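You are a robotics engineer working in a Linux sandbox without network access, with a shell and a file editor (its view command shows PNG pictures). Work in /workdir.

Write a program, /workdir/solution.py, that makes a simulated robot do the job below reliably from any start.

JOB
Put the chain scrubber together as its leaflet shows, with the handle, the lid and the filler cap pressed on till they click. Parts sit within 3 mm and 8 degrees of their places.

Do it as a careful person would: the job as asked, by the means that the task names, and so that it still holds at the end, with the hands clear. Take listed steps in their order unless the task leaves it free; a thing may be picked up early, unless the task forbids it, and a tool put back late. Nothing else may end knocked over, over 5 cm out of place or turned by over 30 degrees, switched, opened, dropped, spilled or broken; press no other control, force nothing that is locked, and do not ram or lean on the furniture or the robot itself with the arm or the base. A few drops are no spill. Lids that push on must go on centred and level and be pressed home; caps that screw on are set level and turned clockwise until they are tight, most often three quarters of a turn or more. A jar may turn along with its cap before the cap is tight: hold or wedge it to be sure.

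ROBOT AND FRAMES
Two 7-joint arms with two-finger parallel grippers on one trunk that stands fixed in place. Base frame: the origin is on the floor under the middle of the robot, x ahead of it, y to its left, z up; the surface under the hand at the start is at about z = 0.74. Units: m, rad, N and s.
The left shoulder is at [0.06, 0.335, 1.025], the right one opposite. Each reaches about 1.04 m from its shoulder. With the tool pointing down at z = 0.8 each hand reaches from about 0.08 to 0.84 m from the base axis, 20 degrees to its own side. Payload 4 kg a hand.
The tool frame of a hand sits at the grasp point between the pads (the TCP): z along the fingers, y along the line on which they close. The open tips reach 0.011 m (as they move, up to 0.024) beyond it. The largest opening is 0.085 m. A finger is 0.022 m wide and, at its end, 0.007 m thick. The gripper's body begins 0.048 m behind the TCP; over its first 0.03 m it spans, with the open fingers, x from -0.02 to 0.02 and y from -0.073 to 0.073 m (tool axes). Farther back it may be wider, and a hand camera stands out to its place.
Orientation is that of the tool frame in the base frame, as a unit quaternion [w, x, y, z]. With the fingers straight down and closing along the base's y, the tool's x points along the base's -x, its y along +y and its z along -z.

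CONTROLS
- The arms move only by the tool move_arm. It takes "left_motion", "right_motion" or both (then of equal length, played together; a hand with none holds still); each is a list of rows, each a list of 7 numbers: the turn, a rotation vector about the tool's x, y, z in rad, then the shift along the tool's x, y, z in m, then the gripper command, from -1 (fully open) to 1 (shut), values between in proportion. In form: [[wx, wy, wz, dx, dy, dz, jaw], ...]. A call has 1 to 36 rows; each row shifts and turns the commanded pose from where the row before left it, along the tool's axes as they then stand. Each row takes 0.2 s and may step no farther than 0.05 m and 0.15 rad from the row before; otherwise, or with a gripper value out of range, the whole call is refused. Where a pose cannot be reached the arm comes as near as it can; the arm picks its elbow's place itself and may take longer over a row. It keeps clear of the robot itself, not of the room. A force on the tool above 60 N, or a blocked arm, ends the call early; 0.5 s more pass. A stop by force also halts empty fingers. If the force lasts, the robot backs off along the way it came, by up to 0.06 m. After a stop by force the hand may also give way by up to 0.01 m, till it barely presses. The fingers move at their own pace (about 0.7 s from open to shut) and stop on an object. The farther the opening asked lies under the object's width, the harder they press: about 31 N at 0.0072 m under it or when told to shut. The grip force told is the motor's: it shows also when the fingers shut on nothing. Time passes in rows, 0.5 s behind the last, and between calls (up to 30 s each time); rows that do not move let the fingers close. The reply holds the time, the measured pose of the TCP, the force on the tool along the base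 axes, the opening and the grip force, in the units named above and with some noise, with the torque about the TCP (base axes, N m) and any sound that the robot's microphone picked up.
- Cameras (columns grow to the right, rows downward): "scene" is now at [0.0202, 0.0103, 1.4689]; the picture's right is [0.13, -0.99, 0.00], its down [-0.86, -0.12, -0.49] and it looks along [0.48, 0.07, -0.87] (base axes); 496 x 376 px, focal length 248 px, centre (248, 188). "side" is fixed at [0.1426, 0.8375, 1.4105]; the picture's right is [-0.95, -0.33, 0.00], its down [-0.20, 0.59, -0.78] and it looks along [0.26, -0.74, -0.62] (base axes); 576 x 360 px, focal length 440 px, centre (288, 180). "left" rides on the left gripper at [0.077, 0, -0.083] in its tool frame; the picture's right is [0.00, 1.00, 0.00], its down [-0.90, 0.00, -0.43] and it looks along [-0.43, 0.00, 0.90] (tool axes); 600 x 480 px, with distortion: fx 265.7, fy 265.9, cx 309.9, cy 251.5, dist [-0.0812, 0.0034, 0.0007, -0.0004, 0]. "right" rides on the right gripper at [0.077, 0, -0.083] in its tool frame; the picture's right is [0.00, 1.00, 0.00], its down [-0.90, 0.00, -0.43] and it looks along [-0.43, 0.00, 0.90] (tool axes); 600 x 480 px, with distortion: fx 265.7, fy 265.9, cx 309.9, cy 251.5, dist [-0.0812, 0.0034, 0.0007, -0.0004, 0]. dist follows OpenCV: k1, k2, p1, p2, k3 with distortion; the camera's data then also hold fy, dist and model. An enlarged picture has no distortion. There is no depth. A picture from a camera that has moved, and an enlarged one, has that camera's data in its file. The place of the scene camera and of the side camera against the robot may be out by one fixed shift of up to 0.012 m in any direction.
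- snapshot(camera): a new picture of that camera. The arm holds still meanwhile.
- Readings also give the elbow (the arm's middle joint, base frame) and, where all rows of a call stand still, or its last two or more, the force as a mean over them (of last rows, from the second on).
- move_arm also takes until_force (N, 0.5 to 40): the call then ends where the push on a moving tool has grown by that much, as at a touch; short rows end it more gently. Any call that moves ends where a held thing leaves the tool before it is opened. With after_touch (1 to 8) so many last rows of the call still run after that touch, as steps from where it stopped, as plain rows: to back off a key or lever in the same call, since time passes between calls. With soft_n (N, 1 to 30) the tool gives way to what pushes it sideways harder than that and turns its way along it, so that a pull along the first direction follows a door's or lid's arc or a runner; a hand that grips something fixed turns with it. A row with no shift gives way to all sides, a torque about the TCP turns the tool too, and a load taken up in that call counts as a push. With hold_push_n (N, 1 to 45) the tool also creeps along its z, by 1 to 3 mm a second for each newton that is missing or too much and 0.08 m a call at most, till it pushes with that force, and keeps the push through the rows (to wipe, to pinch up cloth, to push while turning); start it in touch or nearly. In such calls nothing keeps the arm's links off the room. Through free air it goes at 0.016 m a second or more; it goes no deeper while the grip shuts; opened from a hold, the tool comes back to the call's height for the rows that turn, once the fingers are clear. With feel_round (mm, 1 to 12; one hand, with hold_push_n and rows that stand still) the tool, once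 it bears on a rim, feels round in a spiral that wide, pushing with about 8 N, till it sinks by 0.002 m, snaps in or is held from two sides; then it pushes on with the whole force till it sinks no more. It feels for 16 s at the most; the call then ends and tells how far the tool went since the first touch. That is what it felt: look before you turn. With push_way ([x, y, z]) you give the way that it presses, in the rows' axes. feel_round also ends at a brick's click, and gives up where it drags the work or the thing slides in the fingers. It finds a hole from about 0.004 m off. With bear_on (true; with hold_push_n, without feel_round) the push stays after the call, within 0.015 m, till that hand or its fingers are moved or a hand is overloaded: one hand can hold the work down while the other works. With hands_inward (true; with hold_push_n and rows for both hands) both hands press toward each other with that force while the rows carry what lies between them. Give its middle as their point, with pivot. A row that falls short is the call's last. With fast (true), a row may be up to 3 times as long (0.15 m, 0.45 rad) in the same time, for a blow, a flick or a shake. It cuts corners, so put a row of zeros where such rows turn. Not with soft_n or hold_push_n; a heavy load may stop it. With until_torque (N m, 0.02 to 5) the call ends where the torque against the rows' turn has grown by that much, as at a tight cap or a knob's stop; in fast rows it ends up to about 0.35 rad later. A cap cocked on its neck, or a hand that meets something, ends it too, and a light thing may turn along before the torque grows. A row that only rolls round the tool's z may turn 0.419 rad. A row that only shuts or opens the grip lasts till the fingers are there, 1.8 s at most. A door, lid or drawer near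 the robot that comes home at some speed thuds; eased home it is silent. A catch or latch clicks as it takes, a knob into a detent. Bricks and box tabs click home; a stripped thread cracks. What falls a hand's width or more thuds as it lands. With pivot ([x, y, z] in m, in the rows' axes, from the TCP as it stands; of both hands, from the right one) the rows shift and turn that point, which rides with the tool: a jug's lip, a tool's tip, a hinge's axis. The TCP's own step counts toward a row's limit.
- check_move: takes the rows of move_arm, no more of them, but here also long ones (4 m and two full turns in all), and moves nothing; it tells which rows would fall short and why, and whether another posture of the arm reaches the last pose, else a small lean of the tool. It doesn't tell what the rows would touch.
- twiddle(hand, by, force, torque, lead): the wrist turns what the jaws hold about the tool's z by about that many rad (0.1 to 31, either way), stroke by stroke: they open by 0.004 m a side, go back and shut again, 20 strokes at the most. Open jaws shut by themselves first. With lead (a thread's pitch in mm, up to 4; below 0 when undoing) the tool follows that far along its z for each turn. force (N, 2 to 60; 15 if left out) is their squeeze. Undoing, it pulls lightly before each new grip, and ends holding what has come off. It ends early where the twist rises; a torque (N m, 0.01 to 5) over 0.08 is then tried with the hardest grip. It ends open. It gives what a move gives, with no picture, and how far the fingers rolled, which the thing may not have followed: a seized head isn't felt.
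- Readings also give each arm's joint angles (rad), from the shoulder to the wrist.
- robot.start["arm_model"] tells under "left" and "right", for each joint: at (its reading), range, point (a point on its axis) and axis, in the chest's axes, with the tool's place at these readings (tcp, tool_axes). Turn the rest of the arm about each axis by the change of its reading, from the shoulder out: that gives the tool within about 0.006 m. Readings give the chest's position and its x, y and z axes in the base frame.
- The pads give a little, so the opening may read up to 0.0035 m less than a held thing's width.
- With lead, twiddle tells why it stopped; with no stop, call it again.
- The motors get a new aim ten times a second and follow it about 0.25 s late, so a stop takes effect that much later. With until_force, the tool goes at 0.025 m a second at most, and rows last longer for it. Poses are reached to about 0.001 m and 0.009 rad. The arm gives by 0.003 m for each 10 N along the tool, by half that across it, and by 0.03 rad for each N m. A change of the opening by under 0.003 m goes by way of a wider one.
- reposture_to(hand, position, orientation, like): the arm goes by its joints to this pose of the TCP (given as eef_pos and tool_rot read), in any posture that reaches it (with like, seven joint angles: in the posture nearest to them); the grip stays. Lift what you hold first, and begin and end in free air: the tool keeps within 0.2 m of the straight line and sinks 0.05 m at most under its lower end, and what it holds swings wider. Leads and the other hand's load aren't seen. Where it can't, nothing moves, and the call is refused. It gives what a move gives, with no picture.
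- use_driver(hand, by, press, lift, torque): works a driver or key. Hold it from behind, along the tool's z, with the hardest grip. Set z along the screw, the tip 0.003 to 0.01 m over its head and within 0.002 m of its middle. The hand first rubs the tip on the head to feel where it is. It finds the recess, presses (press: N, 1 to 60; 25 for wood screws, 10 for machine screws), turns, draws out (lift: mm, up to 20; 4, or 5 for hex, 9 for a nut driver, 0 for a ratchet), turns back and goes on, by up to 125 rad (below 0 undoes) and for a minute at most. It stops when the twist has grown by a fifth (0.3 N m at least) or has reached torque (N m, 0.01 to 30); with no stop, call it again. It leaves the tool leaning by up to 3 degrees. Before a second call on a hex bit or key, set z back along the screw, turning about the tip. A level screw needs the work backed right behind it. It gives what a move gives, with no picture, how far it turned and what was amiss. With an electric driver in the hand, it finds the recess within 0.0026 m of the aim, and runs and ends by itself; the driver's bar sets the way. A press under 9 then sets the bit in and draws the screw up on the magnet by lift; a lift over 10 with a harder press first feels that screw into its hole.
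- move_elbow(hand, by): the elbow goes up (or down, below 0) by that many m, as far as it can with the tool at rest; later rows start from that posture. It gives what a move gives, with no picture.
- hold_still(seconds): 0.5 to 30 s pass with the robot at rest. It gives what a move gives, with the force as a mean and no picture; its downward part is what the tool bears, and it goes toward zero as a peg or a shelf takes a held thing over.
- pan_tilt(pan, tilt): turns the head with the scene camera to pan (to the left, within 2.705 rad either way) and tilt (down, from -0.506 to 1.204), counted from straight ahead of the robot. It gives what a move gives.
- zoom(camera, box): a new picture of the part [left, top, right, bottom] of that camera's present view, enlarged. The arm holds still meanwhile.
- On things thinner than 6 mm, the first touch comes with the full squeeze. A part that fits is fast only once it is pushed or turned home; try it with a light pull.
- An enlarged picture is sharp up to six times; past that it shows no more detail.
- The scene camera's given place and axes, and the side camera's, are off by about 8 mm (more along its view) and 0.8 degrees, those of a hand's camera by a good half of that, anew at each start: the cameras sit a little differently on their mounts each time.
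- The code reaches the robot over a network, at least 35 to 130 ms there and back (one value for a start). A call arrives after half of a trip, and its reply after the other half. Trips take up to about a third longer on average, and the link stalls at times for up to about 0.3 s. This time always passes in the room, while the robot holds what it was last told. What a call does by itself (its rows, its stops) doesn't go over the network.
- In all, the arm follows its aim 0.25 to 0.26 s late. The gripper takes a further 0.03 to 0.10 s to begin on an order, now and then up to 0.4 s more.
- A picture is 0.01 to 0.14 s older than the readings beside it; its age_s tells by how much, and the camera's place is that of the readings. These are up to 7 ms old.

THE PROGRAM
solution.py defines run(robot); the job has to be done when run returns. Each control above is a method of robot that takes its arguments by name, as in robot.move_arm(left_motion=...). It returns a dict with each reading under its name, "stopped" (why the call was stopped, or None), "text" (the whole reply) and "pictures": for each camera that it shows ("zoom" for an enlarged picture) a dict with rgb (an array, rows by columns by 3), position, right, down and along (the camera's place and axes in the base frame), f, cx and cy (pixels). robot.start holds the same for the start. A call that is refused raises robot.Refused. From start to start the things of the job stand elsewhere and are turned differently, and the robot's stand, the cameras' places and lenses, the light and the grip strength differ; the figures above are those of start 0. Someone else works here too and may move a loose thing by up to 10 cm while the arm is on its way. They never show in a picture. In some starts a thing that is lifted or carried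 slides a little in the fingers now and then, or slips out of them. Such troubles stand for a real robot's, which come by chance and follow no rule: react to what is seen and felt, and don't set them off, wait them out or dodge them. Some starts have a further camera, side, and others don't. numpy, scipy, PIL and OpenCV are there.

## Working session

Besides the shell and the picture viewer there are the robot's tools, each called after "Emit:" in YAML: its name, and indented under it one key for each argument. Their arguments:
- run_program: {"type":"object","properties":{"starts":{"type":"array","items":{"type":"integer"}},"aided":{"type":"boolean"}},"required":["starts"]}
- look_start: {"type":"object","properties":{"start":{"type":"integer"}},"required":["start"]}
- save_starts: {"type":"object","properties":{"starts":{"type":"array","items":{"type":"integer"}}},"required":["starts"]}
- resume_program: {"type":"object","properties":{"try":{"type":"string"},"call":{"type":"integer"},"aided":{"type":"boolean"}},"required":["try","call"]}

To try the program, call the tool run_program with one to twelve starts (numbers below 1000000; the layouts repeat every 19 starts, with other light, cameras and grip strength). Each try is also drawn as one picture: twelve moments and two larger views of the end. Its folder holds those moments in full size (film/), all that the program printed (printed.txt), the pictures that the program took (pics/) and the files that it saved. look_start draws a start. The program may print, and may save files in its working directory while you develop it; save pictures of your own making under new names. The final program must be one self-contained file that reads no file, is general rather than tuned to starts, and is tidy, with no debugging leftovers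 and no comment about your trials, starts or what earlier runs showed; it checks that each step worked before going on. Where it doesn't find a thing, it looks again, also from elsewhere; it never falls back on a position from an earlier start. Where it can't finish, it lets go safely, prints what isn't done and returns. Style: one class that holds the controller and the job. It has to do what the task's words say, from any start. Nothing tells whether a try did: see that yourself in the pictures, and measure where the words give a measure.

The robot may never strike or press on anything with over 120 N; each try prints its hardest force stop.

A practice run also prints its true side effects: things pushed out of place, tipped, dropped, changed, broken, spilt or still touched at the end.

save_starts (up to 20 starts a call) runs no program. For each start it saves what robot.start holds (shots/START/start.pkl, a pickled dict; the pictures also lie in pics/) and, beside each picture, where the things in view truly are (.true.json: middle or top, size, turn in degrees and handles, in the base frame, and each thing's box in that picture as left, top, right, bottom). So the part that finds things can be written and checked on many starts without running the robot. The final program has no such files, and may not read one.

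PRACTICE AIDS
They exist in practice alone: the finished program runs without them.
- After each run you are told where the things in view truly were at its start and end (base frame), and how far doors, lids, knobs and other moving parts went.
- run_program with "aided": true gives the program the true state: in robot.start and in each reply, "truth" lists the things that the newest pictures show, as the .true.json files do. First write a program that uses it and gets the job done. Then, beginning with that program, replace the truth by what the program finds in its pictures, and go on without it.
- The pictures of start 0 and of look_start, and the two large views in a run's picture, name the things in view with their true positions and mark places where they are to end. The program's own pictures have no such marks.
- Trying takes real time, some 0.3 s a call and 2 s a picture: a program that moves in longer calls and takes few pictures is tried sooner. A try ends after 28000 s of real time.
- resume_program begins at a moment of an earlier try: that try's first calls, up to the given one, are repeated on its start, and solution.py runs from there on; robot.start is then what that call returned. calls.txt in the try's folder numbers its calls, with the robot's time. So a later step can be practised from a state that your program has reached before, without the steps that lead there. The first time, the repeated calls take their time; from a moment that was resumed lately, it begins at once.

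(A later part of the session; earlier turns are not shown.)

View /workdir/runs/043_start760021/film.png

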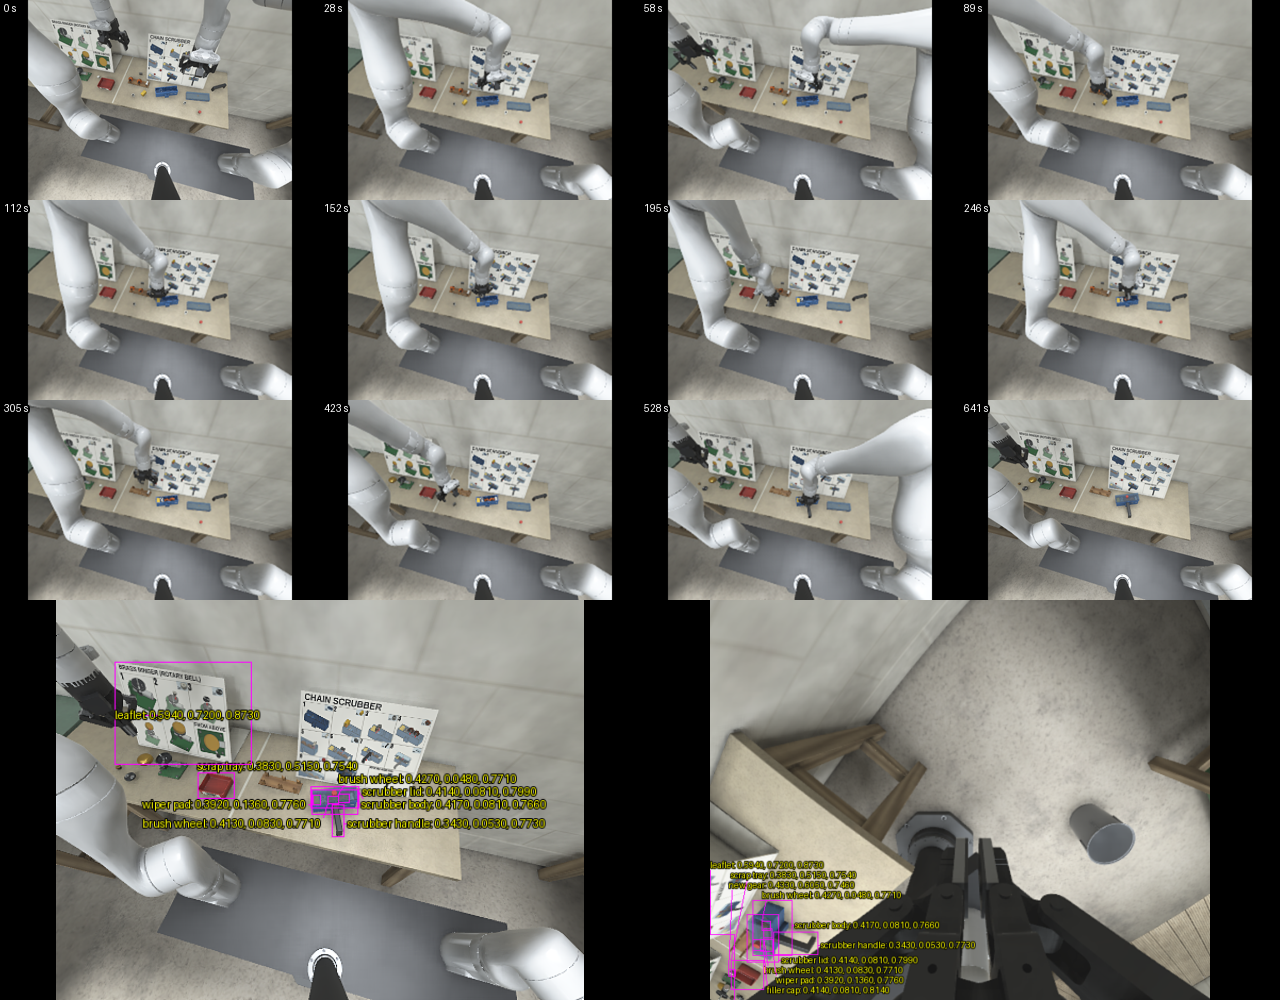

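```bash
cd /workdir && sed -n 1,520p solution.py
```

```text
"""Assembles the chain scrubber in the order of its leaflet.

Parts are found by colour with the head camera and then measured by fitting their outlines to
enlarged pictures of the hand cameras, whose mounts are first calibrated on the scrubber's body.
Poses are 4x4 matrices in metres; the parts' dimensions are written in millimetres.
"""
import functools
import itertools
from types import SimpleNamespace

import cv2
import numpy as np
from scipy.optimize import differential_evolution, least_squares
from scipy.spatial import ConvexHull
from scipy.spatial.transform import Rotation

MM = 1e-3
TABLE_Z = 0.74
FULL_GAP = 0.085
HANDS = ("left", "right")
SIDE = {"left": 1, "right": -1}
SHOULDER = np.array([0.06, 0.335, 1.025])
UPPER_ARM, FOREARM, WRIST_TO_TCP = 0.421, 0.314, 0.31
IMPOSSIBLE = 100
QUARTER = np.pi / 2


# ---------------------------------------------------------------- poses

def pose(position=(0, 0, 0), turn=(0, 0, 0)):
    T = np.eye(4)
    T[:3, :3] = Rotation.from_rotvec(turn).as_matrix()
    T[:3, 3] = position
    return T


def at(x=0.0, y=0.0, z=0.0, yaw=0.0):
    """A level pose from millimetres and a heading in radians."""
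    return pose(np.array([x, y, z]) * MM, (0, 0, yaw))


def inv(T):
    return np.linalg.inv(T)


def apply(T, points):
    return np.asarray(points) @ T[:3, :3].T + T[:3, 3]


def shifted(T, by):
    return pose(by) @ T


def raised(T, by):
    return shifted(T, (0, 0, by))


def backed(tool, by):
    return tool @ pose((0, 0, -by))


def turn_of(T):
    return Rotation.from_matrix(T[:3, :3]).as_rotvec()


def heading(T):
    return np.arctan2(-T[0, 1], T[1, 1])


def wrap(angle):
    return (angle + np.pi) % (2 * np.pi) - np.pi


def norm(vector):
    return float(np.linalg.norm(vector))


def apart(T, other):
    """The distance between two poses along the table."""
    return norm(T[:2, 3] - other[:2, 3])


def line(start, end, spin=0.0, stride=0.04):
    """Poses, one for each row, along the straight line between two poses; spin is the turn about the vertical."""
    rest, shift = turn_of(inv(at(yaw=spin) @ start) @ end), end[:3, 3] - start[:3, 3]
    count = int(np.ceil(max(norm(shift) / stride, (abs(spin) + norm(rest)) / 0.14) - 1e-6))
    poses = [at(yaw=spin * k / count) @ start @ pose(turn=rest * k / count) for k in range(1, count + 1)]
    for k, T in enumerate(poses, 1):
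        T[:3, 3] = start[:3, 3] + shift * k / count
    return poses


def lever(T):
    """How a small shift and turn of the base frame shifts and turns a pose."""
    slopes = np.eye(6)
    slopes[:3, 3:] = np.cross(T[:3, 3], np.eye(3))
    return slopes


def like_turns(period):
    """The turns about its own z that leave a thing looking the same; a round thing has the period 0."""
    return np.arange(0, 2 * np.pi - 0.01, period or np.pi / 6)


def nearest_alike(T, other, period):
    """Of the poses that look like T, the one that is turned most like the other."""
    turn = heading(inv(T) @ other)
    return T @ at(yaw=period * round(turn / period) if period else turn)


FINGERS_DOWN = np.diag([-1.0, 1.0, -1.0, 1.0])


def tool_down(position, yaw):
    return pose(position, (0, 0, yaw)) @ FINGERS_DOWN


def upright(tool):
    return tool_down(tool[:3, 3], heading(tool))


# ---------------------------------------------------------------- shapes: lists of convex pieces

def box(xs, ys, zs, rounding=0.5):
    """The corners of a box with rounded edges."""
    low, high = np.array([xs, ys, zs], float).T
    ways = np.array([w for w in itertools.product((0, 1, 2), repeat=3) if max(w) == 2], float)
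    ways /= np.linalg.norm(ways, axis=1, keepdims=True)
    corner = (high - low) / 2 - rounding + rounding * ways
    signs = np.array(list(itertools.product((-1, 1), repeat=3)))
    return ((low + high) / 2 + (signs[:, None] * corner).reshape(-1, 3)) * MM


def lathe(axis, *profile):
    """The corners of a turned piece about the y or z axis, from (position, radius) pairs."""
    a = np.linspace(0, 2 * np.pi, 32, endpoint=False)
    rings = np.vstack([np.c_[r * np.cos(a), r * np.sin(a), np.full(len(a), h)] for h, r in profile])
    return (rings if axis == "z" else rings[:, [0, 2, 1]]) * MM


def placed(T, pieces):
    return [apply(T, piece) for piece in pieces]


def bounding_box(points):
    return np.array(list(itertools.product(*zip(points.min(0), points.max(0)))))


def middle_of(points):
    return (points.min(0) + points.max(0)) / 2


# Weights on red, green and blue that are high on a piece and lower around it.
BLUE, YELLOW, RED = (-1, 0, 1), (0.5, 0.5, -1), (1, -1, 0)
DARK, WHITE, ANY = (-0.45, -0.35, -0.2), (0, 0.3, 0.7), (0, 0, 0)


def kind(pieces, cuts, tint, height=0, period=np.pi, marks=None, core=None, holes=()):
    """How a thing looks.

    pieces are (corners, colour key) pairs; marks are those of them that are traced in pictures, and core is the one
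    to take hold of; holes tell apart poses with the same outline. Its blob is sought where a colour key in cuts
    exceeds one of its levels, and tint bounds its blueness and redness against the table. Its frame stands at
    height; after a turn by period it looks the same.
    """
    marks = marks or pieces
    return SimpleNamespace(
        solid=[piece for piece, _ in pieces], core=pieces[0][0] if core is None else core, holes=holes,
        shape=[piece for piece, _ in marks], keys=np.array([key for _, key in marks], float), cuts=cuts,
        tint=np.array(tint), height=height * MM, period=period, perched=False, righted=None)


def reframed(model, T, **changes):
    """The same thing in another frame, in which its own frame has the pose T."""
    moved = {name: placed(T, getattr(model, name)) for name in ("solid", "shape", "holes")}
    return SimpleNamespace(**{**vars(model), **moved, "core": apply(T, model.core), **changes})


def freedom_of(model, shift, turn, rise=0.0):
    """How a thing's pose can vary; a perched thing whose height is open may also be tilted."""
    return shift, shift, rise, 0.3 * bool(rise and model.perched), 0, turn if model.period else 0


AXLE = lathe("y", (-19.5, 2.2), (-18.9, 2.8), (18.9, 2.8), (19.5, 2.2))
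BRISTLES = [(lathe("z", (0, 9), (20, 9)), ANY)]
BODY = [(box((-75, 75), (-23, 23), (0, 41.5)), BLUE), (box((-75, 75), (7.3, 23), (0, 52)), BLUE),
        (box((-75, 75), (-23, -7.3), (0, 52)), BLUE), (box((-15.6, 15.6), (20, 41.1), (0, 15)), BLUE),
        (box((-13.4, 13.4), (-36, -20), (0, 34)), BLUE)]
KINDS = {
    "body": kind(BODY, {BLUE: (0.3, 0.5)}, ((0.5, 2), (-0.9, -0.15)), period=2 * np.pi),
    "closed body": kind(BODY + [(box((-78.5, 78.5), (-26.3, 26.3), (46.5, 69), 0.9), BLUE)],
                        {BLUE: (0.2, 0.3)}, ((0.3, 1.2), (-0.6, -0.1)), period=2 * np.pi),
    "lid": kind([(box((-78.5, 78.5), (-26.4, 26.4), (0, 22.8), 0.9), BLUE)],
                {BLUE: (0.2, 0.3)}, ((0.27, 0.58), (-0.3, -0.08)), holes=[lathe("z", (21.9, 5.7), (22, 5.7))]),
    "tray": kind([(box((-50, 50), (-40, 40), (0, 28), 5), RED)], {RED: (0.3,)}, ((-1.5, -0.1), (0.35, 2))),
    "stand": kind([(box((-77, 77), (-24, 24), (0, 4)), RED)], {RED: (0.1, 0.15)}, ((-0.6, -0.1), (0.1, 0.35))),
    "pad": kind([(box((-10.5, 10.5), (-18.5, 18.5), (0, 28), 2), YELLOW)],
                {(-0.5, 1.5, -1): (0.18, 0.3)}, ((-1.5, -0.35), (-0.05, 0.2))),
    "wheel": kind([(lathe("y", (-7, 16.8), (7, 16.8)), RED), (lathe("y", (-14.7, 5), (14.7, 5)), DARK),
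                   (AXLE, DARK)],
                  {RED: (0.07, 0.13, 0.2, 0.28, 0.35)}, ((-1.4, -0.3), (0.25, 0.8)),
                  height=25, core=lathe("y", (-19.5, 17), (19.5, 17))),
    "roller": kind([(lathe("y", (-14.7, 6), (-13, 8), (-5.8, 8), (-4.8, 6.5)), WHITE),
                    (lathe("y", (14.7, 6), (13, 8), (5.8, 8), (4.8, 6.5)), WHITE),
                    (lathe("y", (-6, 6.5), (6, 6.5)), WHITE), (AXLE, DARK)],
                   {(-1.5, 0, 2.5): (-0.3, 0.0, 0.2, 0.35)}, ((0.03, 0.35), (-0.15, 0.03)),
                   height=25, core=lathe("y", (-19.5, 8), (19.5, 8))),
    "handle": kind([(box((-9.9, 9.9), (-48.6, 48.6), (23, 41), 4), DARK),
                    (box((-9.9, 9.9), (-48.6, -35.2), (0, 30), 2.5), DARK),
                    (box((-9.9, 9.9), (43.8, 48.7), (0, 24), 1), DARK)],
                   {DARK: (0.25, 0.4, 0.55, 0.7, 0.85), (0.7, -0.4, -1.3): (0.3, 0.45)},
                   ((0.08, 0.38), (-0.15, 0.0)), period=2 * np.pi),
    "magnet": kind([(box((-12, 12), (-5, 5), (0, 22), 1), (-1.6, -0.4, 1.2))],
                   {(-1.3, -0.3, 0.9): (0.15, 0.25, 0.35, 0.5), BLUE: (0.08, 0.12)}, ((0.04, 0.33), (-0.14, 0.01))),
    "cap": kind([(lathe("z", (6.6, 9.2), (15.8, 9.2), (17, 7.9)), RED),
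                 (lathe("z", (0, 4.6), (1.5, 5.7), (6.6, 5.7)), RED)],
                {RED: (0.2, 0.4)}, ((-0.8, -0.1), (0.3, 1)), period=0),
    "brush": kind(BRISTLES, {DARK: (0.15, 0.4, 0.65)}, ((0, 0.4), (-0.16, 0.02)), period=0,
                  marks=[(lathe("z", (19.7, 4.8), (20, 4.8)), DARK)]),
}


def toppled(righted, yaw=0, period=np.pi, model=None, **changes):
    """A part that has tipped over by a quarter turn about y from the way of lying that is called righted."""
    model = model or KINDS[righted]
    tipped = pose(turn=(0, QUARTER, 0)) @ at(yaw=yaw)
    corners = apply(tipped, np.vstack(model.solid))
    tipped = shifted(tipped, -np.r_[middle_of(corners)[:2], corners[:, 2].min()])
    return reframed(model, tipped, period=period, righted=righted, tipped=tipped, **changes)


# The ways in which dropped parts come to lie; the first word of each name is that of the part.
KINDS["wheel astray"] = reframed(KINDS["wheel"], np.eye(4), height=21 * MM, perched=True)
KINDS["roller astray"] = reframed(KINDS["roller"], np.eye(4), height=8 * MM, perched=True)
KINDS["pad on its side"] = toppled("pad")
KINDS["pad on its end"] = toppled("pad", QUARTER)
KINDS["magnet on its side"] = toppled("magnet", QUARTER)
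KINDS["magnet on its end"] = toppled("magnet")
KINDS["brush on its side"] = toppled("brush", model=kind(BRISTLES, {BLUE: (0.08, 0.12)}, KINDS["brush"].tint))
KINDS["cap on its side"] = toppled("cap", period=2 * np.pi)
KINDS["cap on its head"] = toppled("cap on its side", period=0)
KINDS["lid on its end"] = toppled("lid", 0, 2 * np.pi, tint=np.array(((0.27, 0.9), (-0.45, -0.08))))
KINDS["lid on its back"] = toppled("lid on its end")
KINDS["lid on its side"] = toppled("lid on its end", QUARTER, 2 * np.pi)
KINDS["handle on its end"] = toppled("handle", QUARTER, 2 * np.pi)
KINDS["handle on its back"] = toppled("handle on its end", 0, 2 * np.pi)
KINDS["handle on its left"] = toppled("handle on its end", QUARTER, 2 * np.pi)
KINDS["handle on its right"] = toppled("handle on its end", -QUARTER, 2 * np.pi)


def part_of(name):
    return name.split()[0]


def corners_of(thing):
    return apply(thing.T, np.vstack(KINDS[thing.name].solid))


def ways_to_lie(name):
    return [other for other in KINDS if part_of(other) == part_of(name)]


def easily_confused(model, T):
    """A pose, and those that a single picture hardly tells from it."""
    if model.perched:
        return [raised(T, 0.01 * abs(roll)) @ pose(turn=(roll, 0, 0)) for roll in (0, -0.4, 0.4, -0.8, 0.8)]
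    return [T, T @ at(yaw=np.pi)] if model.period > np.pi else [T]


# The wedge of room that a leaning leaflet board takes up, from the middle of its foot.
LEAFLET = np.array([(x, y, z) for x, z in ((0, 0), (150, 265), (193, 265), (193, 0)) for y in (-210, 210)]) * MM


# ---------------------------------------------------------------- the gripper and the assembly

def tip_reach(gap):
    """How far the fingertips reach beyond the TCP."""
    return np.interp(gap / MM, (10, 21, 32, 42, 64, 85), (24.3, 24.1, 23.3, 22.4, 18, 10.6)) * MM


def finger_shape(gap):
    inner, tip = gap / MM / 2, tip_reach(gap) / MM
    finger = [box((-11, 11), (inner, inner + 7.5), (tip - 38, tip)),
              box((-14, 14), (inner + 2, inner + 22), (tip - 55, tip - 30)),
              box((-20, 20), (inner + 2, inner + 36), (-50, tip - 45))]
    return finger + [piece * (1, -1, 1) for piece in finger]


HAND_SHAPE = [box((-20, 20), (-73, 73), (-100, -48)), box((-42, 42), (-42, 42), (-300, -78)),
              box((40, 100), (-22, 22), (-128, -72)), box((0, 76), (-50, 50), (-182, -148)),
              box((-65, 65), (-65, 65), (-365, -260))]


def surface_points(pieces):
    """Points spread over the bounding boxes of the pieces."""
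    grid = np.array([w for w in itertools.product(np.linspace(0, 1, 5), repeat=3) if min(w) == 0 or max(w) == 1])
    return np.vstack([piece.min(0) + grid * np.ptp(piece, axis=0) for piece in pieces])


@functools.cache
def gripper_points(gap):
    return surface_points(finger_shape(gap) + HAND_SHAPE)


def clearance(points, obstacles):
    """The least distance of the points from convex obstacles, which are given by their faces' planes."""
    return min((points @ planes[:, :3].T + planes[:, 3]).max(1).min() for planes in obstacles)


def from_shoulder(hand, T):
    """Where the wrist stands against the shoulder at a tool pose."""
    return T[:3, 3] - WRIST_TO_TCP * T[:3, 2] - SHOULDER * (1, SIDE[hand], 1)


def bearing(hand, T):
    x, y, _ = from_shoulder(hand, T)
    return np.arctan2(y, x)


def posture(hand, T):
    """About how the arm stands at a tool pose: how far its wrist is out, how bent it is and how twisted."""
    wrist = from_shoulder(hand, T)
    reach = norm(wrist)
    dip = np.arccos(np.clip((reach ** 2 + FOREARM ** 2 - UPPER_ARM ** 2) / (2 * reach * FOREARM), -1, 1))
    slope = min(dip - np.arcsin(wrist[2] / reach), 1.2)
    x, y, z = apply(at(yaw=bearing(hand, T)), (np.cos(slope), 0, -np.sin(slope))) @ T[:3, :3]
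    return SimpleNamespace(reach=reach, bend=np.arctan2(np.hypot(x, y), z), twist=-SIDE[hand] * np.arctan2(y, x))


def awkwardness(hand, T, gap, obstacles):
    """A cost of a tool pose that grows near obstacles, near the trunk and towards the ends of the arm's ranges."""
    arm, on_the_way, local = posture(hand, T), posture(hand, upright(T)), gripper_points(round(gap, 3))
    points = apply(T, local)
    way_in = [points - back * T[:3, 2] for back in (0, 0.03, 0.06, 0.09)] if T[2, 2] > -0.99 else [points]
    room = clearance(np.vstack(way_in), obstacles)
    over_table = (points[:, 2] - 0.1 * (tip_reach(gap) - local[:, 2])).min() > TABLE_Z
    twist, stretch = max(abs(arm.twist), abs(on_the_way.twist)), max(arm.reach, on_the_way.reach)
    inward = -SIDE[hand] * bearing(hand, backed(T, 0.09))
    strains = np.array([(0.02 - room) / 0.005, (twist - 2.1) / 0.15, (arm.bend - 1.75) / 0.05, (0.35 - arm.bend) / 0.04,
                        (stretch - 0.58) / 0.05, (0.29 - arm.reach) / 0.02, (inward - 1.15) / 0.04])
    possible = arm.reach > 0.252 and stretch < 0.7 and arm.bend < 2 and inward < 1.35 and room > 0.002 and over_table
    return (np.maximum(strains, 0) ** 2).sum() + IMPOSSIBLE * (not possible)


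def leaning(tool, gap, lean):
    """An upright tool pose leant about the line on which the fingers close, with their tips no lower than before."""
    tips = pose((0, 0, tip_reach(gap)))
    return raised(tool @ tips @ pose(turn=(0, lean, 0)) @ inv(tips), 11 * MM * abs(np.sin(lean)))


def regrips(name):
    """The ways to take a part and set it down again, either as it lies or a quarter turn nearer to upright."""
    model = KINDS[name]
    outcomes = [(name, np.eye(4))] + ([(model.righted, model.tipped)] if model.righted else [])
    leans = (0, -0.52, 0.52, -0.65, 0.65, -0.92, 0.92, -1.05, 1.05)
    for (outcome, frame), yaw, lean in itertools.product(outcomes, np.arange(0, model.period or 1, QUARTER), leans):
        tool = at(yaw=yaw) @ FINGERS_DOWN @ pose(turn=(0, lean, 0))
        width, lengthwise = np.ptp(model.core @ tool[:3, 1]), at(yaw=yaw)[:3, 0]
        if width > 0.06 or frame[:3, 2] @ tool[:3, 2] > -0.49:
            continue
        tips = middle_of(model.core) + 5 * MM * tool[:3, 2]
        for ground in (np.eye(4), frame):
            up = ground[:3, 2]
            lowest = (tips - ground[:3, 3]) @ up - 11 * MM * abs(tool[:3, 0] @ up)
            tips += up * max(2 * MM - lowest, 0)
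        has_ends = outcome == name and not lean and np.ptp(model.core @ lengthwise) > 0.09
        for offset in (0, -0.03, 0.03) if has_ends else [0]:
            grasp = backed(shifted(tool, tips + offset * lengthwise), tip_reach(width))
            yield SimpleNamespace(grasp=grasp, width=width, outcome=outcome, frame=frame,
                                  cost=4 * abs(lean) + 8 * bool(offset) + 50 * (outcome == name))


def handling(width, tips, yaw, entry, drop=0.0, offset=0.0, sidle=0.0, click=False):
    """How a part is handled, in millimetres.

    It is gripped across width with the fingertips at the height tips, offset along its y, the hand turned by yaw.
    It meets its guides at the height entry over its seat, and is let go at the height drop. A part that is guided
    on one side only enters clear of that wall by sidle and is then brought up against it.
    """
    reach = tip_reach(width * MM) / MM
    return SimpleNamespace(width=width * MM, tool=at(0, offset, tips + reach, yaw) @ FINGERS_DOWN,
                           entry=entry * MM, drop=drop * MM, sidle=sidle * MM, click=click)


HANDLING = {
    "pad": handling(21, 15, QUARTER, entry=24, drop=16, sidle=1.5),
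    "brush": handling(18, 7, 0, entry=26, drop=20.2),
    "wheel": handling(14, 6, 0, entry=24, drop=14),
    "roller": handling(16, -2.5, QUARTER, entry=18, drop=13.8),
    "magnet": handling(24, 5.5, QUARTER, entry=11, drop=6.3, offset=6),
    "handle": handling(20, 23.5, QUARTER, entry=22, offset=35.5, click=True),
    "lid": handling(53, 8, 0, entry=6, click=True),
    "cap": handling(18, 4, 0, entry=6, drop=2.5, click=True),
}


def leaflet_step(name, seat, top):
    """A step of the leaflet: the part's seat in the body's frame, and the spot on top where shut fingers press it."""
    return SimpleNamespace(name=name, seat=seat, press=raised(top, tip_reach(0)) @ FINGERS_DOWN, how=HANDLING[name])


STEPS = [
    leaflet_step("pad", at(-61, 0, 22), at(-58, 0, 50, QUARTER)),
    leaflet_step("brush", at(-35, 10, 26), at(-19.5, 6.5, 46)),
    leaflet_step("brush", at(-35, -10, 26), at(-19.5, -6.5, 46)),
    leaflet_step("wheel", at(-3, 0, 31), at(-3, 0, 48)),
    leaflet_step("wheel", at(35, 0, 31), at(35, 0, 48)),
    leaflet_step("roller", at(62, 0, 38) @ pose(turn=(0, -0.33, 0)), at(57, 0, 46, QUARTER)),
    leaflet_step("magnet", at(0, 32.5, 4), at(0, 38.5, 26, QUARTER)),
    leaflet_step("handle", at(0, -76.1, 12.5), at(0, -37, 53, QUARTER)),
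    leaflet_step("lid", at(0, 0, 46.5), at(0, 0, 69.5)),
    leaflet_step("cap", at(0, 0, 63.5), at(0, 0, 80.5)),
]


# ---------------------------------------------------------------- fitting outlines to pictures

def camera_pose(picture):
    axes = np.array([picture["right"], picture["down"], picture["along"]], float).T
    return pose(picture["position"], Rotation.from_matrix(axes).as_rotvec())


def make_view(picture, T):
    """A picture with the pose of its camera; covers are the pieces that hide parts of it."""
    rgb = cv2.GaussianBlur(np.asarray(picture["rgb"], np.float32), (0, 0), 1.0)
    centre = np.array([picture["cx"], picture["cy"]]) - 0.5
    return SimpleNamespace(rgb=rgb, T=T, f=float(picture["f"]), centre=centre, covers=[])


def project(view, points):
    local = (np.asarray(points) - view.T[:3, 3]) @ view.T[:3, :3]
    return view.f * local[..., :2] / np.maximum(local[..., 2:], 0.01) + view.centre


def unproject(view, pixels, z):
    """Where the rays through the pixels meet the level plane at height z."""
    flat = (np.asarray(pixels, float) - view.centre) / view.f
    rays = np.concatenate([flat, np.ones_like(flat[..., :1])], -1) @ view.T[:3, :3].T
    return view.T[:3, 3] + rays * (z - view.T[2, 3]) / np.minimum(rays[..., 2:], -1e-3)


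def in_picture(view, pixels):
    return ((pixels > 4) & (pixels < np.array(view.rgb.shape[1::-1]) - 5)).all(-1)


def sample(image, pixels):
    pixels = pixels.astype(np.float32)
    return cv2.remap(image, pixels[..., 0], pixels[..., 1], cv2.INTER_LINEAR, borderMode=cv2.BORDER_REPLICATE)


def hull_of(view, points):
    """The outline of a convex piece: its corners' indices and pixels, and its sides' outward normals."""
    pixels = project(view, points)
    order = cv2.convexHull(pixels.astype(np.float32), returnPoints=False)[:, 0]
    corners = pixels[order]
    sides = np.roll(corners, -1, 0) - corners
    lengths = np.linalg.norm(sides, axis=1) + 1e-9
    normals = np.c_[sides[:, 1], -sides[:, 0]] / lengths[:, None]
    return SimpleNamespace(order=order, corners=corners, lengths=lengths, normals=normals)


def outside_by(hull, pixels):
    solid = hull.lengths > 0.05
    offsets = (hull.corners * hull.normals).sum(1)
    return (pixels @ hull.normals[solid].T - offsets[solid]).max(1, initial=-1e9)


def outline(view, shape, T):
    """Points on the visible outline of a shape in its own frame, their normals in the picture and their pieces."""
    hulls = [hull_of(view, apply(T, piece)) for piece in shape]
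    covers = [hull_of(view, piece) for piece in view.covers]
    spacing = max(hull.lengths.sum() for hull in hulls) / 250 + 0.5
    points, normals, owners = [], [], []
    for index, (piece, hull) in enumerate(zip(shape, hulls)):
        ends = np.cumsum(hull.lengths)
        run = np.arange(spacing / 2, ends[-1], spacing)
        side = np.searchsorted(ends, run)
        share = (1 - (ends[side] - run) / hull.lengths[side])[:, None]
        found = piece[hull.order[side]] * (1 - share) + piece[np.roll(hull.order, -1)[side]] * share
        pixels = project(view, apply(T, found))
        keep = in_picture(view, pixels)
        for other in hulls:
            if other is not hull:
                keep &= outside_by(other, pixels) > -0.2
        for cover in covers:
            keep &= outside_by(cover, pixels) > 0.008 * view.f
        # An upright face seen edge-on mirrors the table, so its lower edge does not show.
        normal = hull.normals[side]
        plane = np.c_[normal, -((pixels - view.centre) * normal).sum(1) / view.f]
        edge_on = abs(plane @ view.T[2, :3]) < 0.15 * np.linalg.norm(plane, axis=1)
        keep &= ~(edge_on & ((found - piece.mean(0)) @ T[2, :3] < -8 * MM))
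        points.append(found[keep])
        normals.append(normal[keep])
        owners += [index] * keep.sum()
    return np.vstack(points), np.vstack(normals), np.array(owners, int)


def find_edges(view, pixels, normals, span, keys):
    """For each pixel, the offset along its normal of the clearest nearby edge, and the edge's strength.

    An edge is where the pixel's colour key falls off; with the key ANY, every change of colour counts.
    """
    reach = int(np.ceil(span)) + 2
    steps = np.arange(-reach, reach + 1)
    along = np.c_[-normals[:, 1], normals[:, 0]]
    line = pixels[:, None] + steps[:, None] * normals[:, None]
    colour = sum(sample(view.rgb, line + k * along[:, None]) for k in (-1.5, 0, 1.5)) / 3
    total = colour.sum(2, keepdims=True) + 30
    slope = np.gradient(colour, axis=1) * 3 / np.median(total)
    unkeyed = np.linalg.norm(slope, axis=2) / 2 + 6 * np.linalg.norm(np.gradient(colour / total, axis=1), axis=2)
    change = np.where(keys.any(1)[:, None], np.maximum(-(slope * keys[:, None]).sum(2), 0), unkeyed)
    strength = change[:, 1:-1] * (change[:, 1:-1] >= change[:, :-2]) * (change[:, 1:-1] > change[:, 2:])
    rows, best = np.arange(len(pixels)), (strength * np.exp(-0.7 * (steps[1:-1] / span) ** 2)).argmax(1)
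    before, top, after = (change[rows, best + k] for k in range(3))
    fine = np.clip((after - before) / (2 * np.maximum(2 * top - before - after, 1e-6)), -0.5, 0.5)
    return steps[best + 1] + fine, strength[rows, best]


def nudged(T, step):
    return T @ pose(step[:3], step[3:])
```

```bash
cd /workdir && sed -n 520,1000p solution.py
```

```text
    return T @ pose(step[:3], step[3:])


def edge_misses(view, thing, T, span):
    """A thing's outline at a pose, the edges found near it, and how the pose moves the outline towards them."""
    points, normals, owners = outline(view, thing.shape, T)
    if len(points) < 12:
        return None
    pixels = project(view, apply(T, points))
    offsets, strength = find_edges(view, pixels, normals, span, thing.keys[owners])
    slopes = [((project(view, apply(nudged(T, 1e-5 * way), points)) - pixels) * normals).sum(1) for way in np.eye(6)]
    return points, normals, pixels + offsets[:, None] * normals, offsets, strength, np.transpose(slopes) / 1e-5


def fit(views, thing, guess, freedom, search):
    """Fits a thing's outline to pictures.

    freedom says how far the pose may plausibly be from the guess (three shifts and three turns, in the
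    thing's frame) and search how far from the guess edges are sought, in metres. The result's quality is
    the share of the outline that lies on an edge.
    """
    free = np.flatnonzero(freedom)
    stiffness = np.diag(np.asarray(freedom, float)[free] ** -2)
    scale = np.mean([view.f / norm(apply(guess, thing.shape[0].mean(0)) - view.T[:3, 3]) for view in views])
    tight = max(0.3 * MM * scale, 0.8)
    step, span = np.zeros(6), max(search * scale, 3 * tight)
    for _ in range(int(np.log(span / tight) / np.log(1.4)) + 2):
        misses = list(filter(None, (edge_misses(view, thing, nudged(guess, step), span) for view in views)))
        if len(misses) < min(len(views), 2):
            return SimpleNamespace(T=guess, quality=0.0)
        points, normals, edges, offsets, strength, slopes = (np.concatenate(parts) for parts in zip(*misses))
        slopes, trust, change = slopes[:, free], np.clip(strength / 0.06, 0, 1), np.zeros(len(free))
        for width in (span, span / 2, span / 3, span / 4):
            weight = trust / (1 + ((offsets - slopes @ change) / width) ** 2) ** 2 / (2 * tight) ** 2
            change = np.linalg.solve((slopes.T * weight) @ slopes + stiffness,
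                                     slopes.T @ (weight * offsets) - stiffness @ step[free])
        step[free] += change
        span = max(span / 1.4, 2.5 * tight)
    good = (abs(offsets - slopes @ change) < 1.5 * tight) & (strength > 0.03)
    return SimpleNamespace(T=nudged(guess, step), quality=good.mean(),
                           points=points[good], normals=normals[good], edges=edges[good])


def holes_seen(views, thing, T):
    """The share of the rims of a blue thing's holes that shows where a pose puts them."""
    if not thing.holes:
        return 0
    rims = SimpleNamespace(shape=thing.holes, keys=-np.array([BLUE] * len(thing.holes), float))
    return fit(views, rims, T, (0.001, 0.001, 0.001, 0, 0, 0), 0.0015).quality


def share_in_sight(views, thing, T):
    """How much of a thing's outline is not covered, in the view that shows most of it."""
    def length(view):
        return len(outline(view, thing.shape, T)[0])

    return max(length(view) / max(length(SimpleNamespace(**{**vars(view), "covers": []})), 1) for view in views)


def likelihood(views, thing, found):
    """How well a fit explains the pictures: by its outline, its holes, and its resting level on the table."""
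    corners = np.vstack(thing.solid)
    afloat = abs(apply(found.T, corners)[:, 2].min() - corners[:, 2].min() - TABLE_Z - thing.height)
    doubt = 0 if thing.perched else 30 * np.clip(afloat - 0.0015, 0, 0.004) + 0.1 * (1 - found.T[2, 2])
    return found.quality + 0.3 * holes_seen(views, thing, found.T) - doubt


def solve_mount(sightings, mount, body, body_doubt):
    """The camera's pose on its carrier and the body's on the table that best explain (view, fit) pairs."""
    def unpack(x):
        return (nudged(mount, x[:6] * (0.01, 0.01, 0.01, 0.015, 0.015, 0.015)),
                nudged(body, body_doubt * np.insert(x[6:], 2, (0, 0, 0))))

    def misses(x):
        camera, T = unpack(x)
        parts = [x]
        for view, found in sightings:
            moved = SimpleNamespace(T=view.carrier @ camera, f=view.f, centre=view.centre)
            parts.append(((project(moved, apply(T, found.points)) - found.edges) * found.normals).sum(1))
        return np.concatenate(parts)

    return unpack(least_squares(misses, np.zeros(9), loss="soft_l1", f_scale=2).x)


# ---------------------------------------------------------------- finding things in pictures

def mosaic(views):
    """One large picture from enlarged pictures that were taken from the same place."""
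    f = min(view.f for view in views)
    low = np.min([-view.centre * f / view.f for view in views], axis=0)
    high = np.max([(view.rgb.shape[1::-1] - view.centre) * f / view.f for view in views], axis=0)
    size = tuple(int(n) for n in high - low)
    total = np.zeros((size[1], size[0], 4), np.float32)
    for view in views:
        ramps = [np.minimum(np.arange(n), np.arange(n)[::-1]).astype(np.float32) for n in view.rgb.shape[:2]]
        weight = np.outer(*ramps)[..., None]
        warp = np.c_[np.eye(2) * f / view.f, -low - view.centre * f / view.f]
        total += cv2.warpAffine(np.dstack([view.rgb * weight, weight]), warp, size)
    return SimpleNamespace(rgb=total[..., :3] / (total[..., 3:] + 1e-6), T=views[0].T, f=f, centre=-low)


def log_colour(rgb):
    return np.log(rgb + np.float32(8))


def table_colour(view, middle, reach):
    """The table's colour, from an area of which most is bare table."""
    spots = middle + np.array(list(itertools.product(np.linspace(-1, 1, 40), repeat=2))) * reach
    pixels = project(view, np.c_[spots, np.full(len(spots), TABLE_Z)])
    pixels = pixels[in_picture(view, pixels)]
    if len(pixels) < 10:
        raise RuntimeError("the table is out of sight")
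    colours = log_colour(sample(view.rgb, pixels[None])[0])
    warmth = colours[:, 0] - colours[:, 2]
    low, high = np.percentile(warmth, (45, 80))
    return np.median(colours[(warmth >= low) & (warmth <= high)], axis=0)


def silhouette(view, pieces, size, origin=(0, 0), shrink=1):
    mask = np.zeros(size, np.uint8)
    for piece in pieces:
        corners = cv2.convexHull(((project(view, piece) - origin) / shrink * 16).astype(np.int32))
        cv2.fillConvexPoly(mask, corners, 1, shift=4)
    return mask > 0


def fill_holes(mask, largest):
    for contour in cv2.findContours(mask, cv2.RETR_LIST, cv2.CHAIN_APPROX_SIMPLE)[0]:
        if cv2.contourArea(contour) < largest:
            cv2.fillPoly(mask, [contour], 1)


def blobs(view, thing, colours, usable):
    """Patches of a thing's colour and of about its size, each with the place on the table that it suggests."""
    middle = np.vstack(thing.shape).mean(0)
    extent = np.sort(np.ptp(np.vstack(thing.shape), axis=0))
    grain = np.ones((2 * int(max(view.f / 800, view.f * 0.9 * MM / (view.T[2, 3] - TABLE_Z))) + 3,) * 2, np.uint8)
    for key, level in [(key, level) for key, levels in thing.cuts.items() for level in levels]:
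        keyed = ((colours @ np.float32(key) > level) & usable).astype(np.uint8)
        keyed = cv2.morphologyEx(keyed, cv2.MORPH_CLOSE, grain)
        mask = cv2.morphologyEx(keyed, cv2.MORPH_OPEN, grain)
        if thing is KINDS["body"]:
            fill_holes(mask, extent[1] * extent[2] * (view.f / (view.T[2, 3] - TABLE_Z)) ** 2)
        count, labels, stats, centres = cv2.connectedComponentsWithStats(mask)
        places = unproject(view, np.nan_to_num(centres), TABLE_Z + thing.height + middle[2])
        areas = stats[:, 4] * ((places - view.T[:3, 3]) @ view.T[:3, 2] / view.f) ** 2
        for label in range(1, count):
            if max(0.4 * extent[0], 0.15 * extent[1]) * extent[2] < areas[label] < 2.2 * extent[1] * extent[2]:
                corner, size = stats[label, :2], stats[label, 2:4]
                origin, shrink = np.maximum(corner - size.max() // 2, 0), size.max() // 70 + 1
                end = corner + size + size.max() // 2
                window = np.s_[origin[1]:end[1]:shrink, origin[0]:end[0]:shrink]
                patch = labels[window] == label
                yield SimpleNamespace(mask=patch, colours=colours[window][patch & (keyed[window] > 0)],
                                      usable=usable[window], origin=origin, shrink=shrink, place=places[label])


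def match_blob(view, thing, blob):
    """The pose in which a thing best explains a blob, and how well it does."""
    def drawn(T):
        pieces = [apply(T, piece) for piece in thing.shape]
        return silhouette(view, pieces, blob.mask.shape, blob.origin, blob.shrink) & blob.usable

    def overlap(T):
        mask = drawn(T)
        return (mask & blob.mask).sum() / max((mask | blob.mask).sum(), 1)

    guesses = []
    for yaw in np.arange(0, max(thing.period, 0.1) - 0.01, np.pi / 18):
        T = pose((*blob.place[:2], TABLE_Z + thing.height), (0, 0, yaw))
        covered = np.argwhere(drawn(T))
        if len(covered):
            centre = covered.mean(0)[::-1] * blob.shrink + blob.origin
            T = shifted(T, blob.place - unproject(view, centre, blob.place[2]))
        guesses.append(T)
    overlaps = np.array([overlap(T) for T in guesses])
    peaks = (overlaps >= np.roll(overlaps, 1)) & (overlaps >= np.roll(overlaps, -1))
    best = SimpleNamespace(score=0.0)
    search = 1 * MM + 0.08 * np.ptp(np.vstack(thing.shape), axis=0).max()
    for index in [k for k in np.argsort(-overlaps) if peaks[k] and overlaps[k] > max(0.4, 0.8 * overlaps.max())][:4]:
        found = fit([view], thing, guesses[index], freedom_of(thing, 0.01, 0.3, 0.008 * thing.perched), search)
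        found.score = overlap(found.T) * (0.3 + 0.7 * found.quality)
        best = max(best, found, key=lambda item: item.score)
    return best


def has_bristles(view, colours, T):
    """Whether a ring of white bristles surrounds the dark hub of an upright side brush."""
    ring = sample(colours, project(view, apply(T, lathe("z", (19.5, 7))))[None])[0]
    hub = sample(colours, project(view, apply(T, lathe("z", (20, 2.5))))[None])[0]
    quarters = np.median(ring.reshape(4, -1, 3), axis=1)
    return (quarters[:, 2].min() > np.median(hub[:, 2]) + 0.5 and np.ptp(quarters[:, 2]) < 0.5
            and (quarters[:, 2] - quarters[:, 0]).min() > 0.08)


def find(view, name):
    """All sightings of a kind of thing on the table, the best first."""
    thing, colours = KINDS[name], log_colour(view.rgb) - view.table
    usable = ~silhouette(view, view.covers, view.rgb.shape[:2]) & (view.rgb.max(2) > 0)
    sightings = []
    for blob in blobs(view, thing, colours, usable):
        if not len(blob.colours):
            continue
        red, green, blue = np.median(blob.colours, axis=0)
        tint = np.array([blue - red, red - green])
        if (tint < thing.tint[:, 0]).any() or (tint > thing.tint[:, 1]).any():
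            continue
        found = match_blob(view, thing, blob)
        if found.score > 0.35 and (name != "brush" or has_bristles(view, colours, found.T)):
            sightings.append(SimpleNamespace(name=name, T=found.T, score=found.score, seat=None))
    distinct = []
    for seen in sorted(sightings, key=lambda item: -item.score):
        if all(apart(seen.T, other.T) > 15 * MM for other in distinct):
            distinct.append(seen)
    return distinct


def fit_tilted(views, thing, place):
    """Fits a thing that leans on something, from the pose near a place in which it covers most of its colour."""
    corners, (key, levels) = np.vstack(thing.solid), next(iter(thing.cuts.items()))
    middle, size, windows = middle_of(corners), np.ptp(corners, axis=0).max(), []
    for view in views:
        shrink = view.f * (size + 0.01) / norm(place - view.T[:3, 3]) / 40
        origin = project(view, place) - 40 * shrink
        pixels = origin + shrink * np.dstack(np.meshgrid(range(80), range(80)))
        colour = (log_colour(sample(view.rgb, pixels)) - view.table) @ key
        usable = in_picture(view, pixels) & ~silhouette(view, view.covers, colour.shape, origin, shrink)
        windows.append((view, np.clip(2 * colour / np.median(levels) - 2, -1, 1) * usable, origin, shrink))

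    def posed(x):
        return pose(place + x[:3], (0, 0, x[3])) @ pose(turn=(*x[4:], 0)) @ pose(-middle)

    def loss(x):
        pieces = placed(posed(x), thing.solid)
        covered = sum(gain[silhouette(view, pieces, gain.shape, *window)].sum() for view, gain, *window in windows)
        return covered * (0.05 * norm(x[4:]) - 1)

    limits = np.array([0.01 + size / 4] * 3 + [np.pi, 0.8, 0.8])
    best = differential_evolution(loss, np.c_[-limits, limits], maxiter=40, popsize=12, polish=False, seed=0)
    return fit(views, thing, posed(best.x), (0.01, 0.01, 0.01, 0.2, 0.2, 0.2), 0.002 + size / 30)


def is_new(seen, view, earlier):
    """Whether the place of a sighting looks different from how it looked in an earlier view."""
    points = apply(seen.T, surface_points([KINDS[seen.name].core]))
    points = (points + points.mean(0)) / 2
    now, before = (log_colour(sample(v.rgb, project(v, points)[None])[0]) - v.table for v in (view, earlier))
    return np.median(np.linalg.norm(now - before, axis=1)) > 0.07


def find_leaflets(view):
    """The poses of the leaning white boards, found by their borders."""
    def border(inset):
        across, up = np.linspace(-200, 200, 16), np.linspace(10, 290, 12)
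        spots = [(y, h) for y in across for h in (inset, 304 - inset)]
        spots += [(y, h) for h in up for y in (inset - 210, 210 - inset)]
        return np.array([(0.5 * h, y, 0.866 * h) for y, h in spots]) * MM

    def whiteness(places, points):
        pixels = project(view, places[:, None] + points)
        return sample(white, pixels) * in_picture(view, pixels)

    white = log_colour(view.rgb) @ np.float32((-0.5, 0, 1.5))
    places = np.array(list(itertools.product(np.arange(0.35, 0.7, 0.005), np.arange(-0.3, 1.0, 0.005), [TABLE_Z])))
    yaws = np.radians(np.arange(-6, 6.1, 1.5))
    scores = np.array([np.clip((whiteness(places, apply(at(yaw=yaw), border(5)))
                                - whiteness(places, apply(at(yaw=yaw), border(-5)))) / 0.15, -1, 1).mean(1)
                       for yaw in yaws])
    boards = []
    while scores.max() > 0.35 and len(boards) < 4:
        turn, place = np.unravel_index(scores.argmax(), scores.shape)
        boards.append(pose(places[place], (0, 0, yaws[turn])))
        scores[:, abs(places[:, 1] - places[place, 1]) < 0.42] = 0
    return boards


# ---------------------------------------------------------------- the controller and the job

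class Assembler:
    """Moves the arms, keeps track of the things on the table and works through the leaflet.

    A step that goes wrong raises RuntimeError; its part is then sought anew and the step tried again.
    """

    TRAVEL_Z, CARRY_Z = TABLE_Z + 0.15, TABLE_Z + 0.09
    FINGER_ROOM = 0.009
    SEATED_WITHIN = 0.0022
    SCATTER = np.diag([0.0007] * 3 + [0.006] * 3) ** 2
    PARKED_JOINTS = np.array([-0.79, 0.27, 0, 1.58, 0, 1.29, 0])

    def __init__(self, robot):
        self.robot = robot
        self.readings = dict(robot.start)
        self.lens = dict(robot.start["pictures"])
        self.aim, self.doubt = {}, {}
        for hand in HANDS:
            self.reset_aim(hand)
        self.opening = dict.fromkeys(HANDS, FULL_GAP)
        self.given_mount = {hand: inv(self.tool(hand)) @ camera_pose(self.lens[hand]) for hand in HANDS}
        self.mount = {**self.given_mount, "scene": np.eye(4)}
        self.parked = set()
        self.things, self.boards, self.open_spots, self.used_spots = [], [], [], []
        self.body = self.held = self.first_view = None
        self.last_place = self.aim["right"]
        self.disturbed, self.mistaken, self.failed_grasps = set(), [], []
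        self.clicked = False

    # ------------------------------------------------------------ moving

    def call(self, control, **arguments):
        reply = getattr(self.robot, control)(**arguments)
        self.readings.update(reply)
        self.clicked |= any(sound in str(reply.get("heard")) for sound in ("snap", "click"))
        return reply

    def tool(self, hand):
        w, x, y, z = self.readings[f"{hand}_tool_rot"]
        return pose(self.readings[f"{hand}_eef_pos"], Rotation.from_quat((x, y, z, w)).as_rotvec())

    def gap(self, hand):
        return self.readings[f"{hand}_finger_gap"]

    def joints(self, hand):
        return np.array(self.readings[f"{hand}_joint angles"])

    def height_over(self, hand, target):
        return self.tool(hand)[2, 3] - target[2, 3]

    def reset_aim(self, hand):
        """Takes the measured pose as the commanded one, which the robot does not tell and which is kept here."""
        self.aim[hand] = self.tool(hand)
        slopes = inv(lever(self.aim[hand]))
        self.doubt[hand] = slopes @ self.SCATTER @ slopes.T

    def refine_aim(self, hand):
        """Corrects the commanded pose that is kept here by a reading, as a Kalman filter does."""
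        aim, tool = self.aim[hand], self.tool(hand)
        miss, slopes = np.r_[(tool - aim)[:3, 3], turn_of(tool @ inv(aim))], lever(aim)
        drift = 0.0002 + max(norm(miss[:3]) - 0.003, 0)
        doubt = self.doubt[hand] + np.diag([drift] * 3 + [0] * 3) ** 2
        gain = doubt @ slopes.T @ inv(slopes @ doubt @ slopes.T + self.SCATTER)
        self.aim[hand], self.doubt[hand] = pose(*np.split(gain @ miss, 2)) @ aim, doubt - gain @ slopes @ doubt

    def follow(self, hand, poses, **options):
        """Plays poses as rows and returns why the hand was stopped, if it was."""
        jaw = float(np.clip(1 - 2 * self.opening[hand] / FULL_GAP, -1, 1))
        self.parked.discard(hand)
        for first in range(0, len(poses), 36):
            start, part = self.aim[hand], poses[first:first + 36]
            steps = [inv(before) @ after for before, after in zip([start, *part], part)]
            rows = [[*turn_of(step).tolist(), *step[:3, 3].tolist(), jaw] for step in steps]
            stopped = self.call("move_arm", **{f"{hand}_motion": rows}, **options)["stopped"]
            if stopped:
                self.reset_aim(hand)
                return stopped
            self.aim[hand] = part[-1]
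        return None

    def move(self, hand, *poses, **options):
        """Moves through free air along the poses, and comes to rest."""
        stopped = self.follow(hand, [*poses, poses[-1], poses[-1]], **options)
        miss = inv(poses[-1]) @ self.tool(hand)
        if stopped or norm(miss[:3, 3]) > 0.012 or norm(turn_of(miss)) > 0.06:
            self.reset_aim(hand)
            raise RuntimeError(f"the {hand} hand did not arrive ({stopped or 'out of reach'})")
        self.refine_aim(hand)

    def go(self, hand, target, stride=0.03, **options):
        self.move(hand, *line(self.aim[hand], target, stride=stride)[:-1], target, **options)

    def creep(self, hand, target, force=4.0, stride=0.002):
        """Moves slowly in a straight line, and returns whether a touch ended the move."""
        way, doubt = (target - self.aim[hand])[:3, 3], self.doubt[hand].copy()
        if not self.follow(hand, line(self.aim[hand], target, stride=stride), until_force=force):
            self.refine_aim(hand)
            return False
        # After a touch the commanded pose stays on the line, as far along as the tool has got.
        along = np.outer(way, way) / (way @ way)
        doubt[:3, :3] += along * self.SCATTER[0, 0]
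        self.aim[hand], self.doubt[hand] = shifted(target, along @ (self.tool(hand) - target)[:3, 3]), doubt
        return True

    def feel_in(self, hand):
        """Bears down lightly and circles until the held part sinks into its opening."""
        down = -self.tool(hand)[2, :3]
        self.follow(hand, [self.aim[hand]] * 3, hold_push_n=6, feel_round=2, push_way=down.tolist())
        self.reset_aim(hand)

    def grip(self, hand, opening):
        self.opening[hand] = opening
        self.follow(hand, [self.aim[hand]])

    def obstacles(self, but=()):
        """The face planes of the leaflets, the wall behind them, the trunk and boxes round the things on the table."""
        corners = [apply(board, LEAFLET) for board in self.boards]
        for thing in self.things:
            if not any(thing is other for other in (*but, self.held)):
                solid = KINDS[thing.name].solid
                corners += placed(thing.T, map(bounding_box, solid if thing is self.body else [np.vstack(solid)]))
        wall = max((board[0, 3] for board in self.boards), default=1) + LEAFLET[:, 0].max()
        bounds = np.array([[(-1, 0, 0, wall)], [(1, 0, 0, -SHOULDER[0])]])
        return [*(ConvexHull(points).equations for points in corners), *bounds]

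    def travel(self, hand, target):
        """Goes up, across with the tool upright, and down to a pose, at the lowest height that is clear."""
        here = self.aim[hand]
        # Turn the way round that keeps the last joint within its range.
        spin = (bearing(hand, upright(target)) - bearing(hand, upright(here))
                - SIDE[hand] * (posture(hand, upright(target)).twist - self.joints(hand)[6]))
        spin += wrap(heading(target) - heading(here) - spin)
        points, obstacles = gripper_points(round(max(self.gap(hand), self.opening[hand]), 3)), self.obstacles()
        if self.held:
            points = np.vstack([points, apply(self.held.in_hand, surface_points(KINDS[self.held.name].solid))])
        routes = []
        for rise, back in itertools.product((0, 0.03, 0.07, 0.14, 0.21), (0, 0.06)):
            height = max((self.CARRY_Z if self.held else self.TRAVEL_Z) + rise, min(here[2, 3], target[2, 3]))
            start, end = (raised(T, max(height - T[2, 3], 0)) for T in (here, target))
            first, last = (shifted(upright(T), (-back, 0, 0)) for T in (start, end))
            nearby = abs(start - end).max() < 0.07 and abs(spin) < 1
            across = line(start, end) if nearby else line(start, first) + line(first, last, spin) + line(last, end)
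            room = min((clearance(apply(T, points), obstacles) for T in across), default=1)
            routes.append((room, line(here, start) + across + line(end, target)))
            if room > 0.02:
                break
        self.move(hand, *max(routes, key=lambda route: route[0])[1], target)

    def park(self, hand):
        """Takes a hand out of the way, and brings its arm back into the usual posture if it has left that."""
        if hand in self.parked:
            return
        rest = tool_down((0.35, 0.625 * SIDE[hand], TABLE_Z + 0.3), np.pi + SIDE[hand] * np.pi / 4)
        try:
            self.travel(hand, rest)
        except RuntimeError:
            self.follow(hand, line(self.aim[hand], shifted(self.aim[hand], (rest - self.aim[hand])[:3, 3] * (1, 0, 1))))
        if abs(self.joints(hand) - self.PARKED_JOINTS).max() > 0.6 or apart(self.tool(hand), rest) > 0.012:
            x, y, z, w = Rotation.from_matrix(rest[:3, :3]).as_quat().tolist()
            self.call("reposture_to", hand=hand, position=rest[:3, 3].tolist(), orientation=[w, x, y, z],
                      like=self.PARKED_JOINTS.tolist())
            self.reset_aim(hand)
        self.parked.add(hand)

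    def make_room_for(self, hand):
        self.park("left" if hand == "right" else "right")

    def hover(self, hand, target):
        """Travels to a pose to look from, or as near it as the leaflets allow."""
        points, obstacles = gripper_points(round(self.opening[hand], 3)), self.obstacles(but=self.things)
        poses = [shifted(target, (-back, 0, back / 2)) for back in np.arange(0, 0.15, 0.01)]
        self.travel(hand, max(poses, key=lambda T: min(clearance(apply(T, points), obstacles), 0.025)))

    # ------------------------------------------------------------ seeing

    def zoom(self, camera, T, points, margin):
        """An enlarged picture of the points from a camera that stands at the pose T."""
        lens = self.lens[camera]
        local = apply(inv(T), points)
        flat, border = np.clip(local[:, :2] / local[:, 2:], -1.3, 1.3), margin / local[:, 2].mean()
        flat *= 1 + lens.get("dist", [0])[0] * (flat ** 2).sum(1, keepdims=True)
        size = np.array(lens["rgb"].shape[1::-1])
        half = size * np.clip(((np.ptp(flat, axis=0) / 2 + border) * lens["f"] / size).max(), 1 / 12, 0.45)
        middle = np.clip((flat.min(0) + flat.max(0)) / 2 * lens["f"] + (lens["cx"], lens["cy"]), half, size - half)
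        frame = np.r_[middle - half, middle + half].round().astype(int).tolist()
        return self.call("zoom", camera=camera, box=frame)["pictures"]["zoom"]

    def look(self, hand, points, margin):
        """A view of some points and their surroundings from a hand's camera; its first two covers are the fingers."""
        picture = self.zoom(hand, self.tool(hand) @ self.mount[hand], points, margin)
        # The picture tells the hand's turn more finely than the readings do.
        tool = camera_pose(picture) @ inv(self.given_mount[hand])
        tool[:3, 3] = self.tool(hand)[:3, 3]
        view = make_view(picture, tool @ self.mount[hand])
        view.carrier, view.covers = tool, placed(tool, np.split(np.vstack(finger_shape(self.gap(hand))), 2))
        if self.held:
            view.covers += placed(tool @ self.held.in_hand, KINDS[self.held.name].solid)
        return view

    def look_around(self, hand, points):
        view = self.look(hand, points, 0.1)
        view.covers += [apply(board, LEAFLET * (0.3, 1, 0.3)) for board in self.boards]
        view.table = table_colour(view, middle_of(points)[:2], (0.12, 0.12))
```

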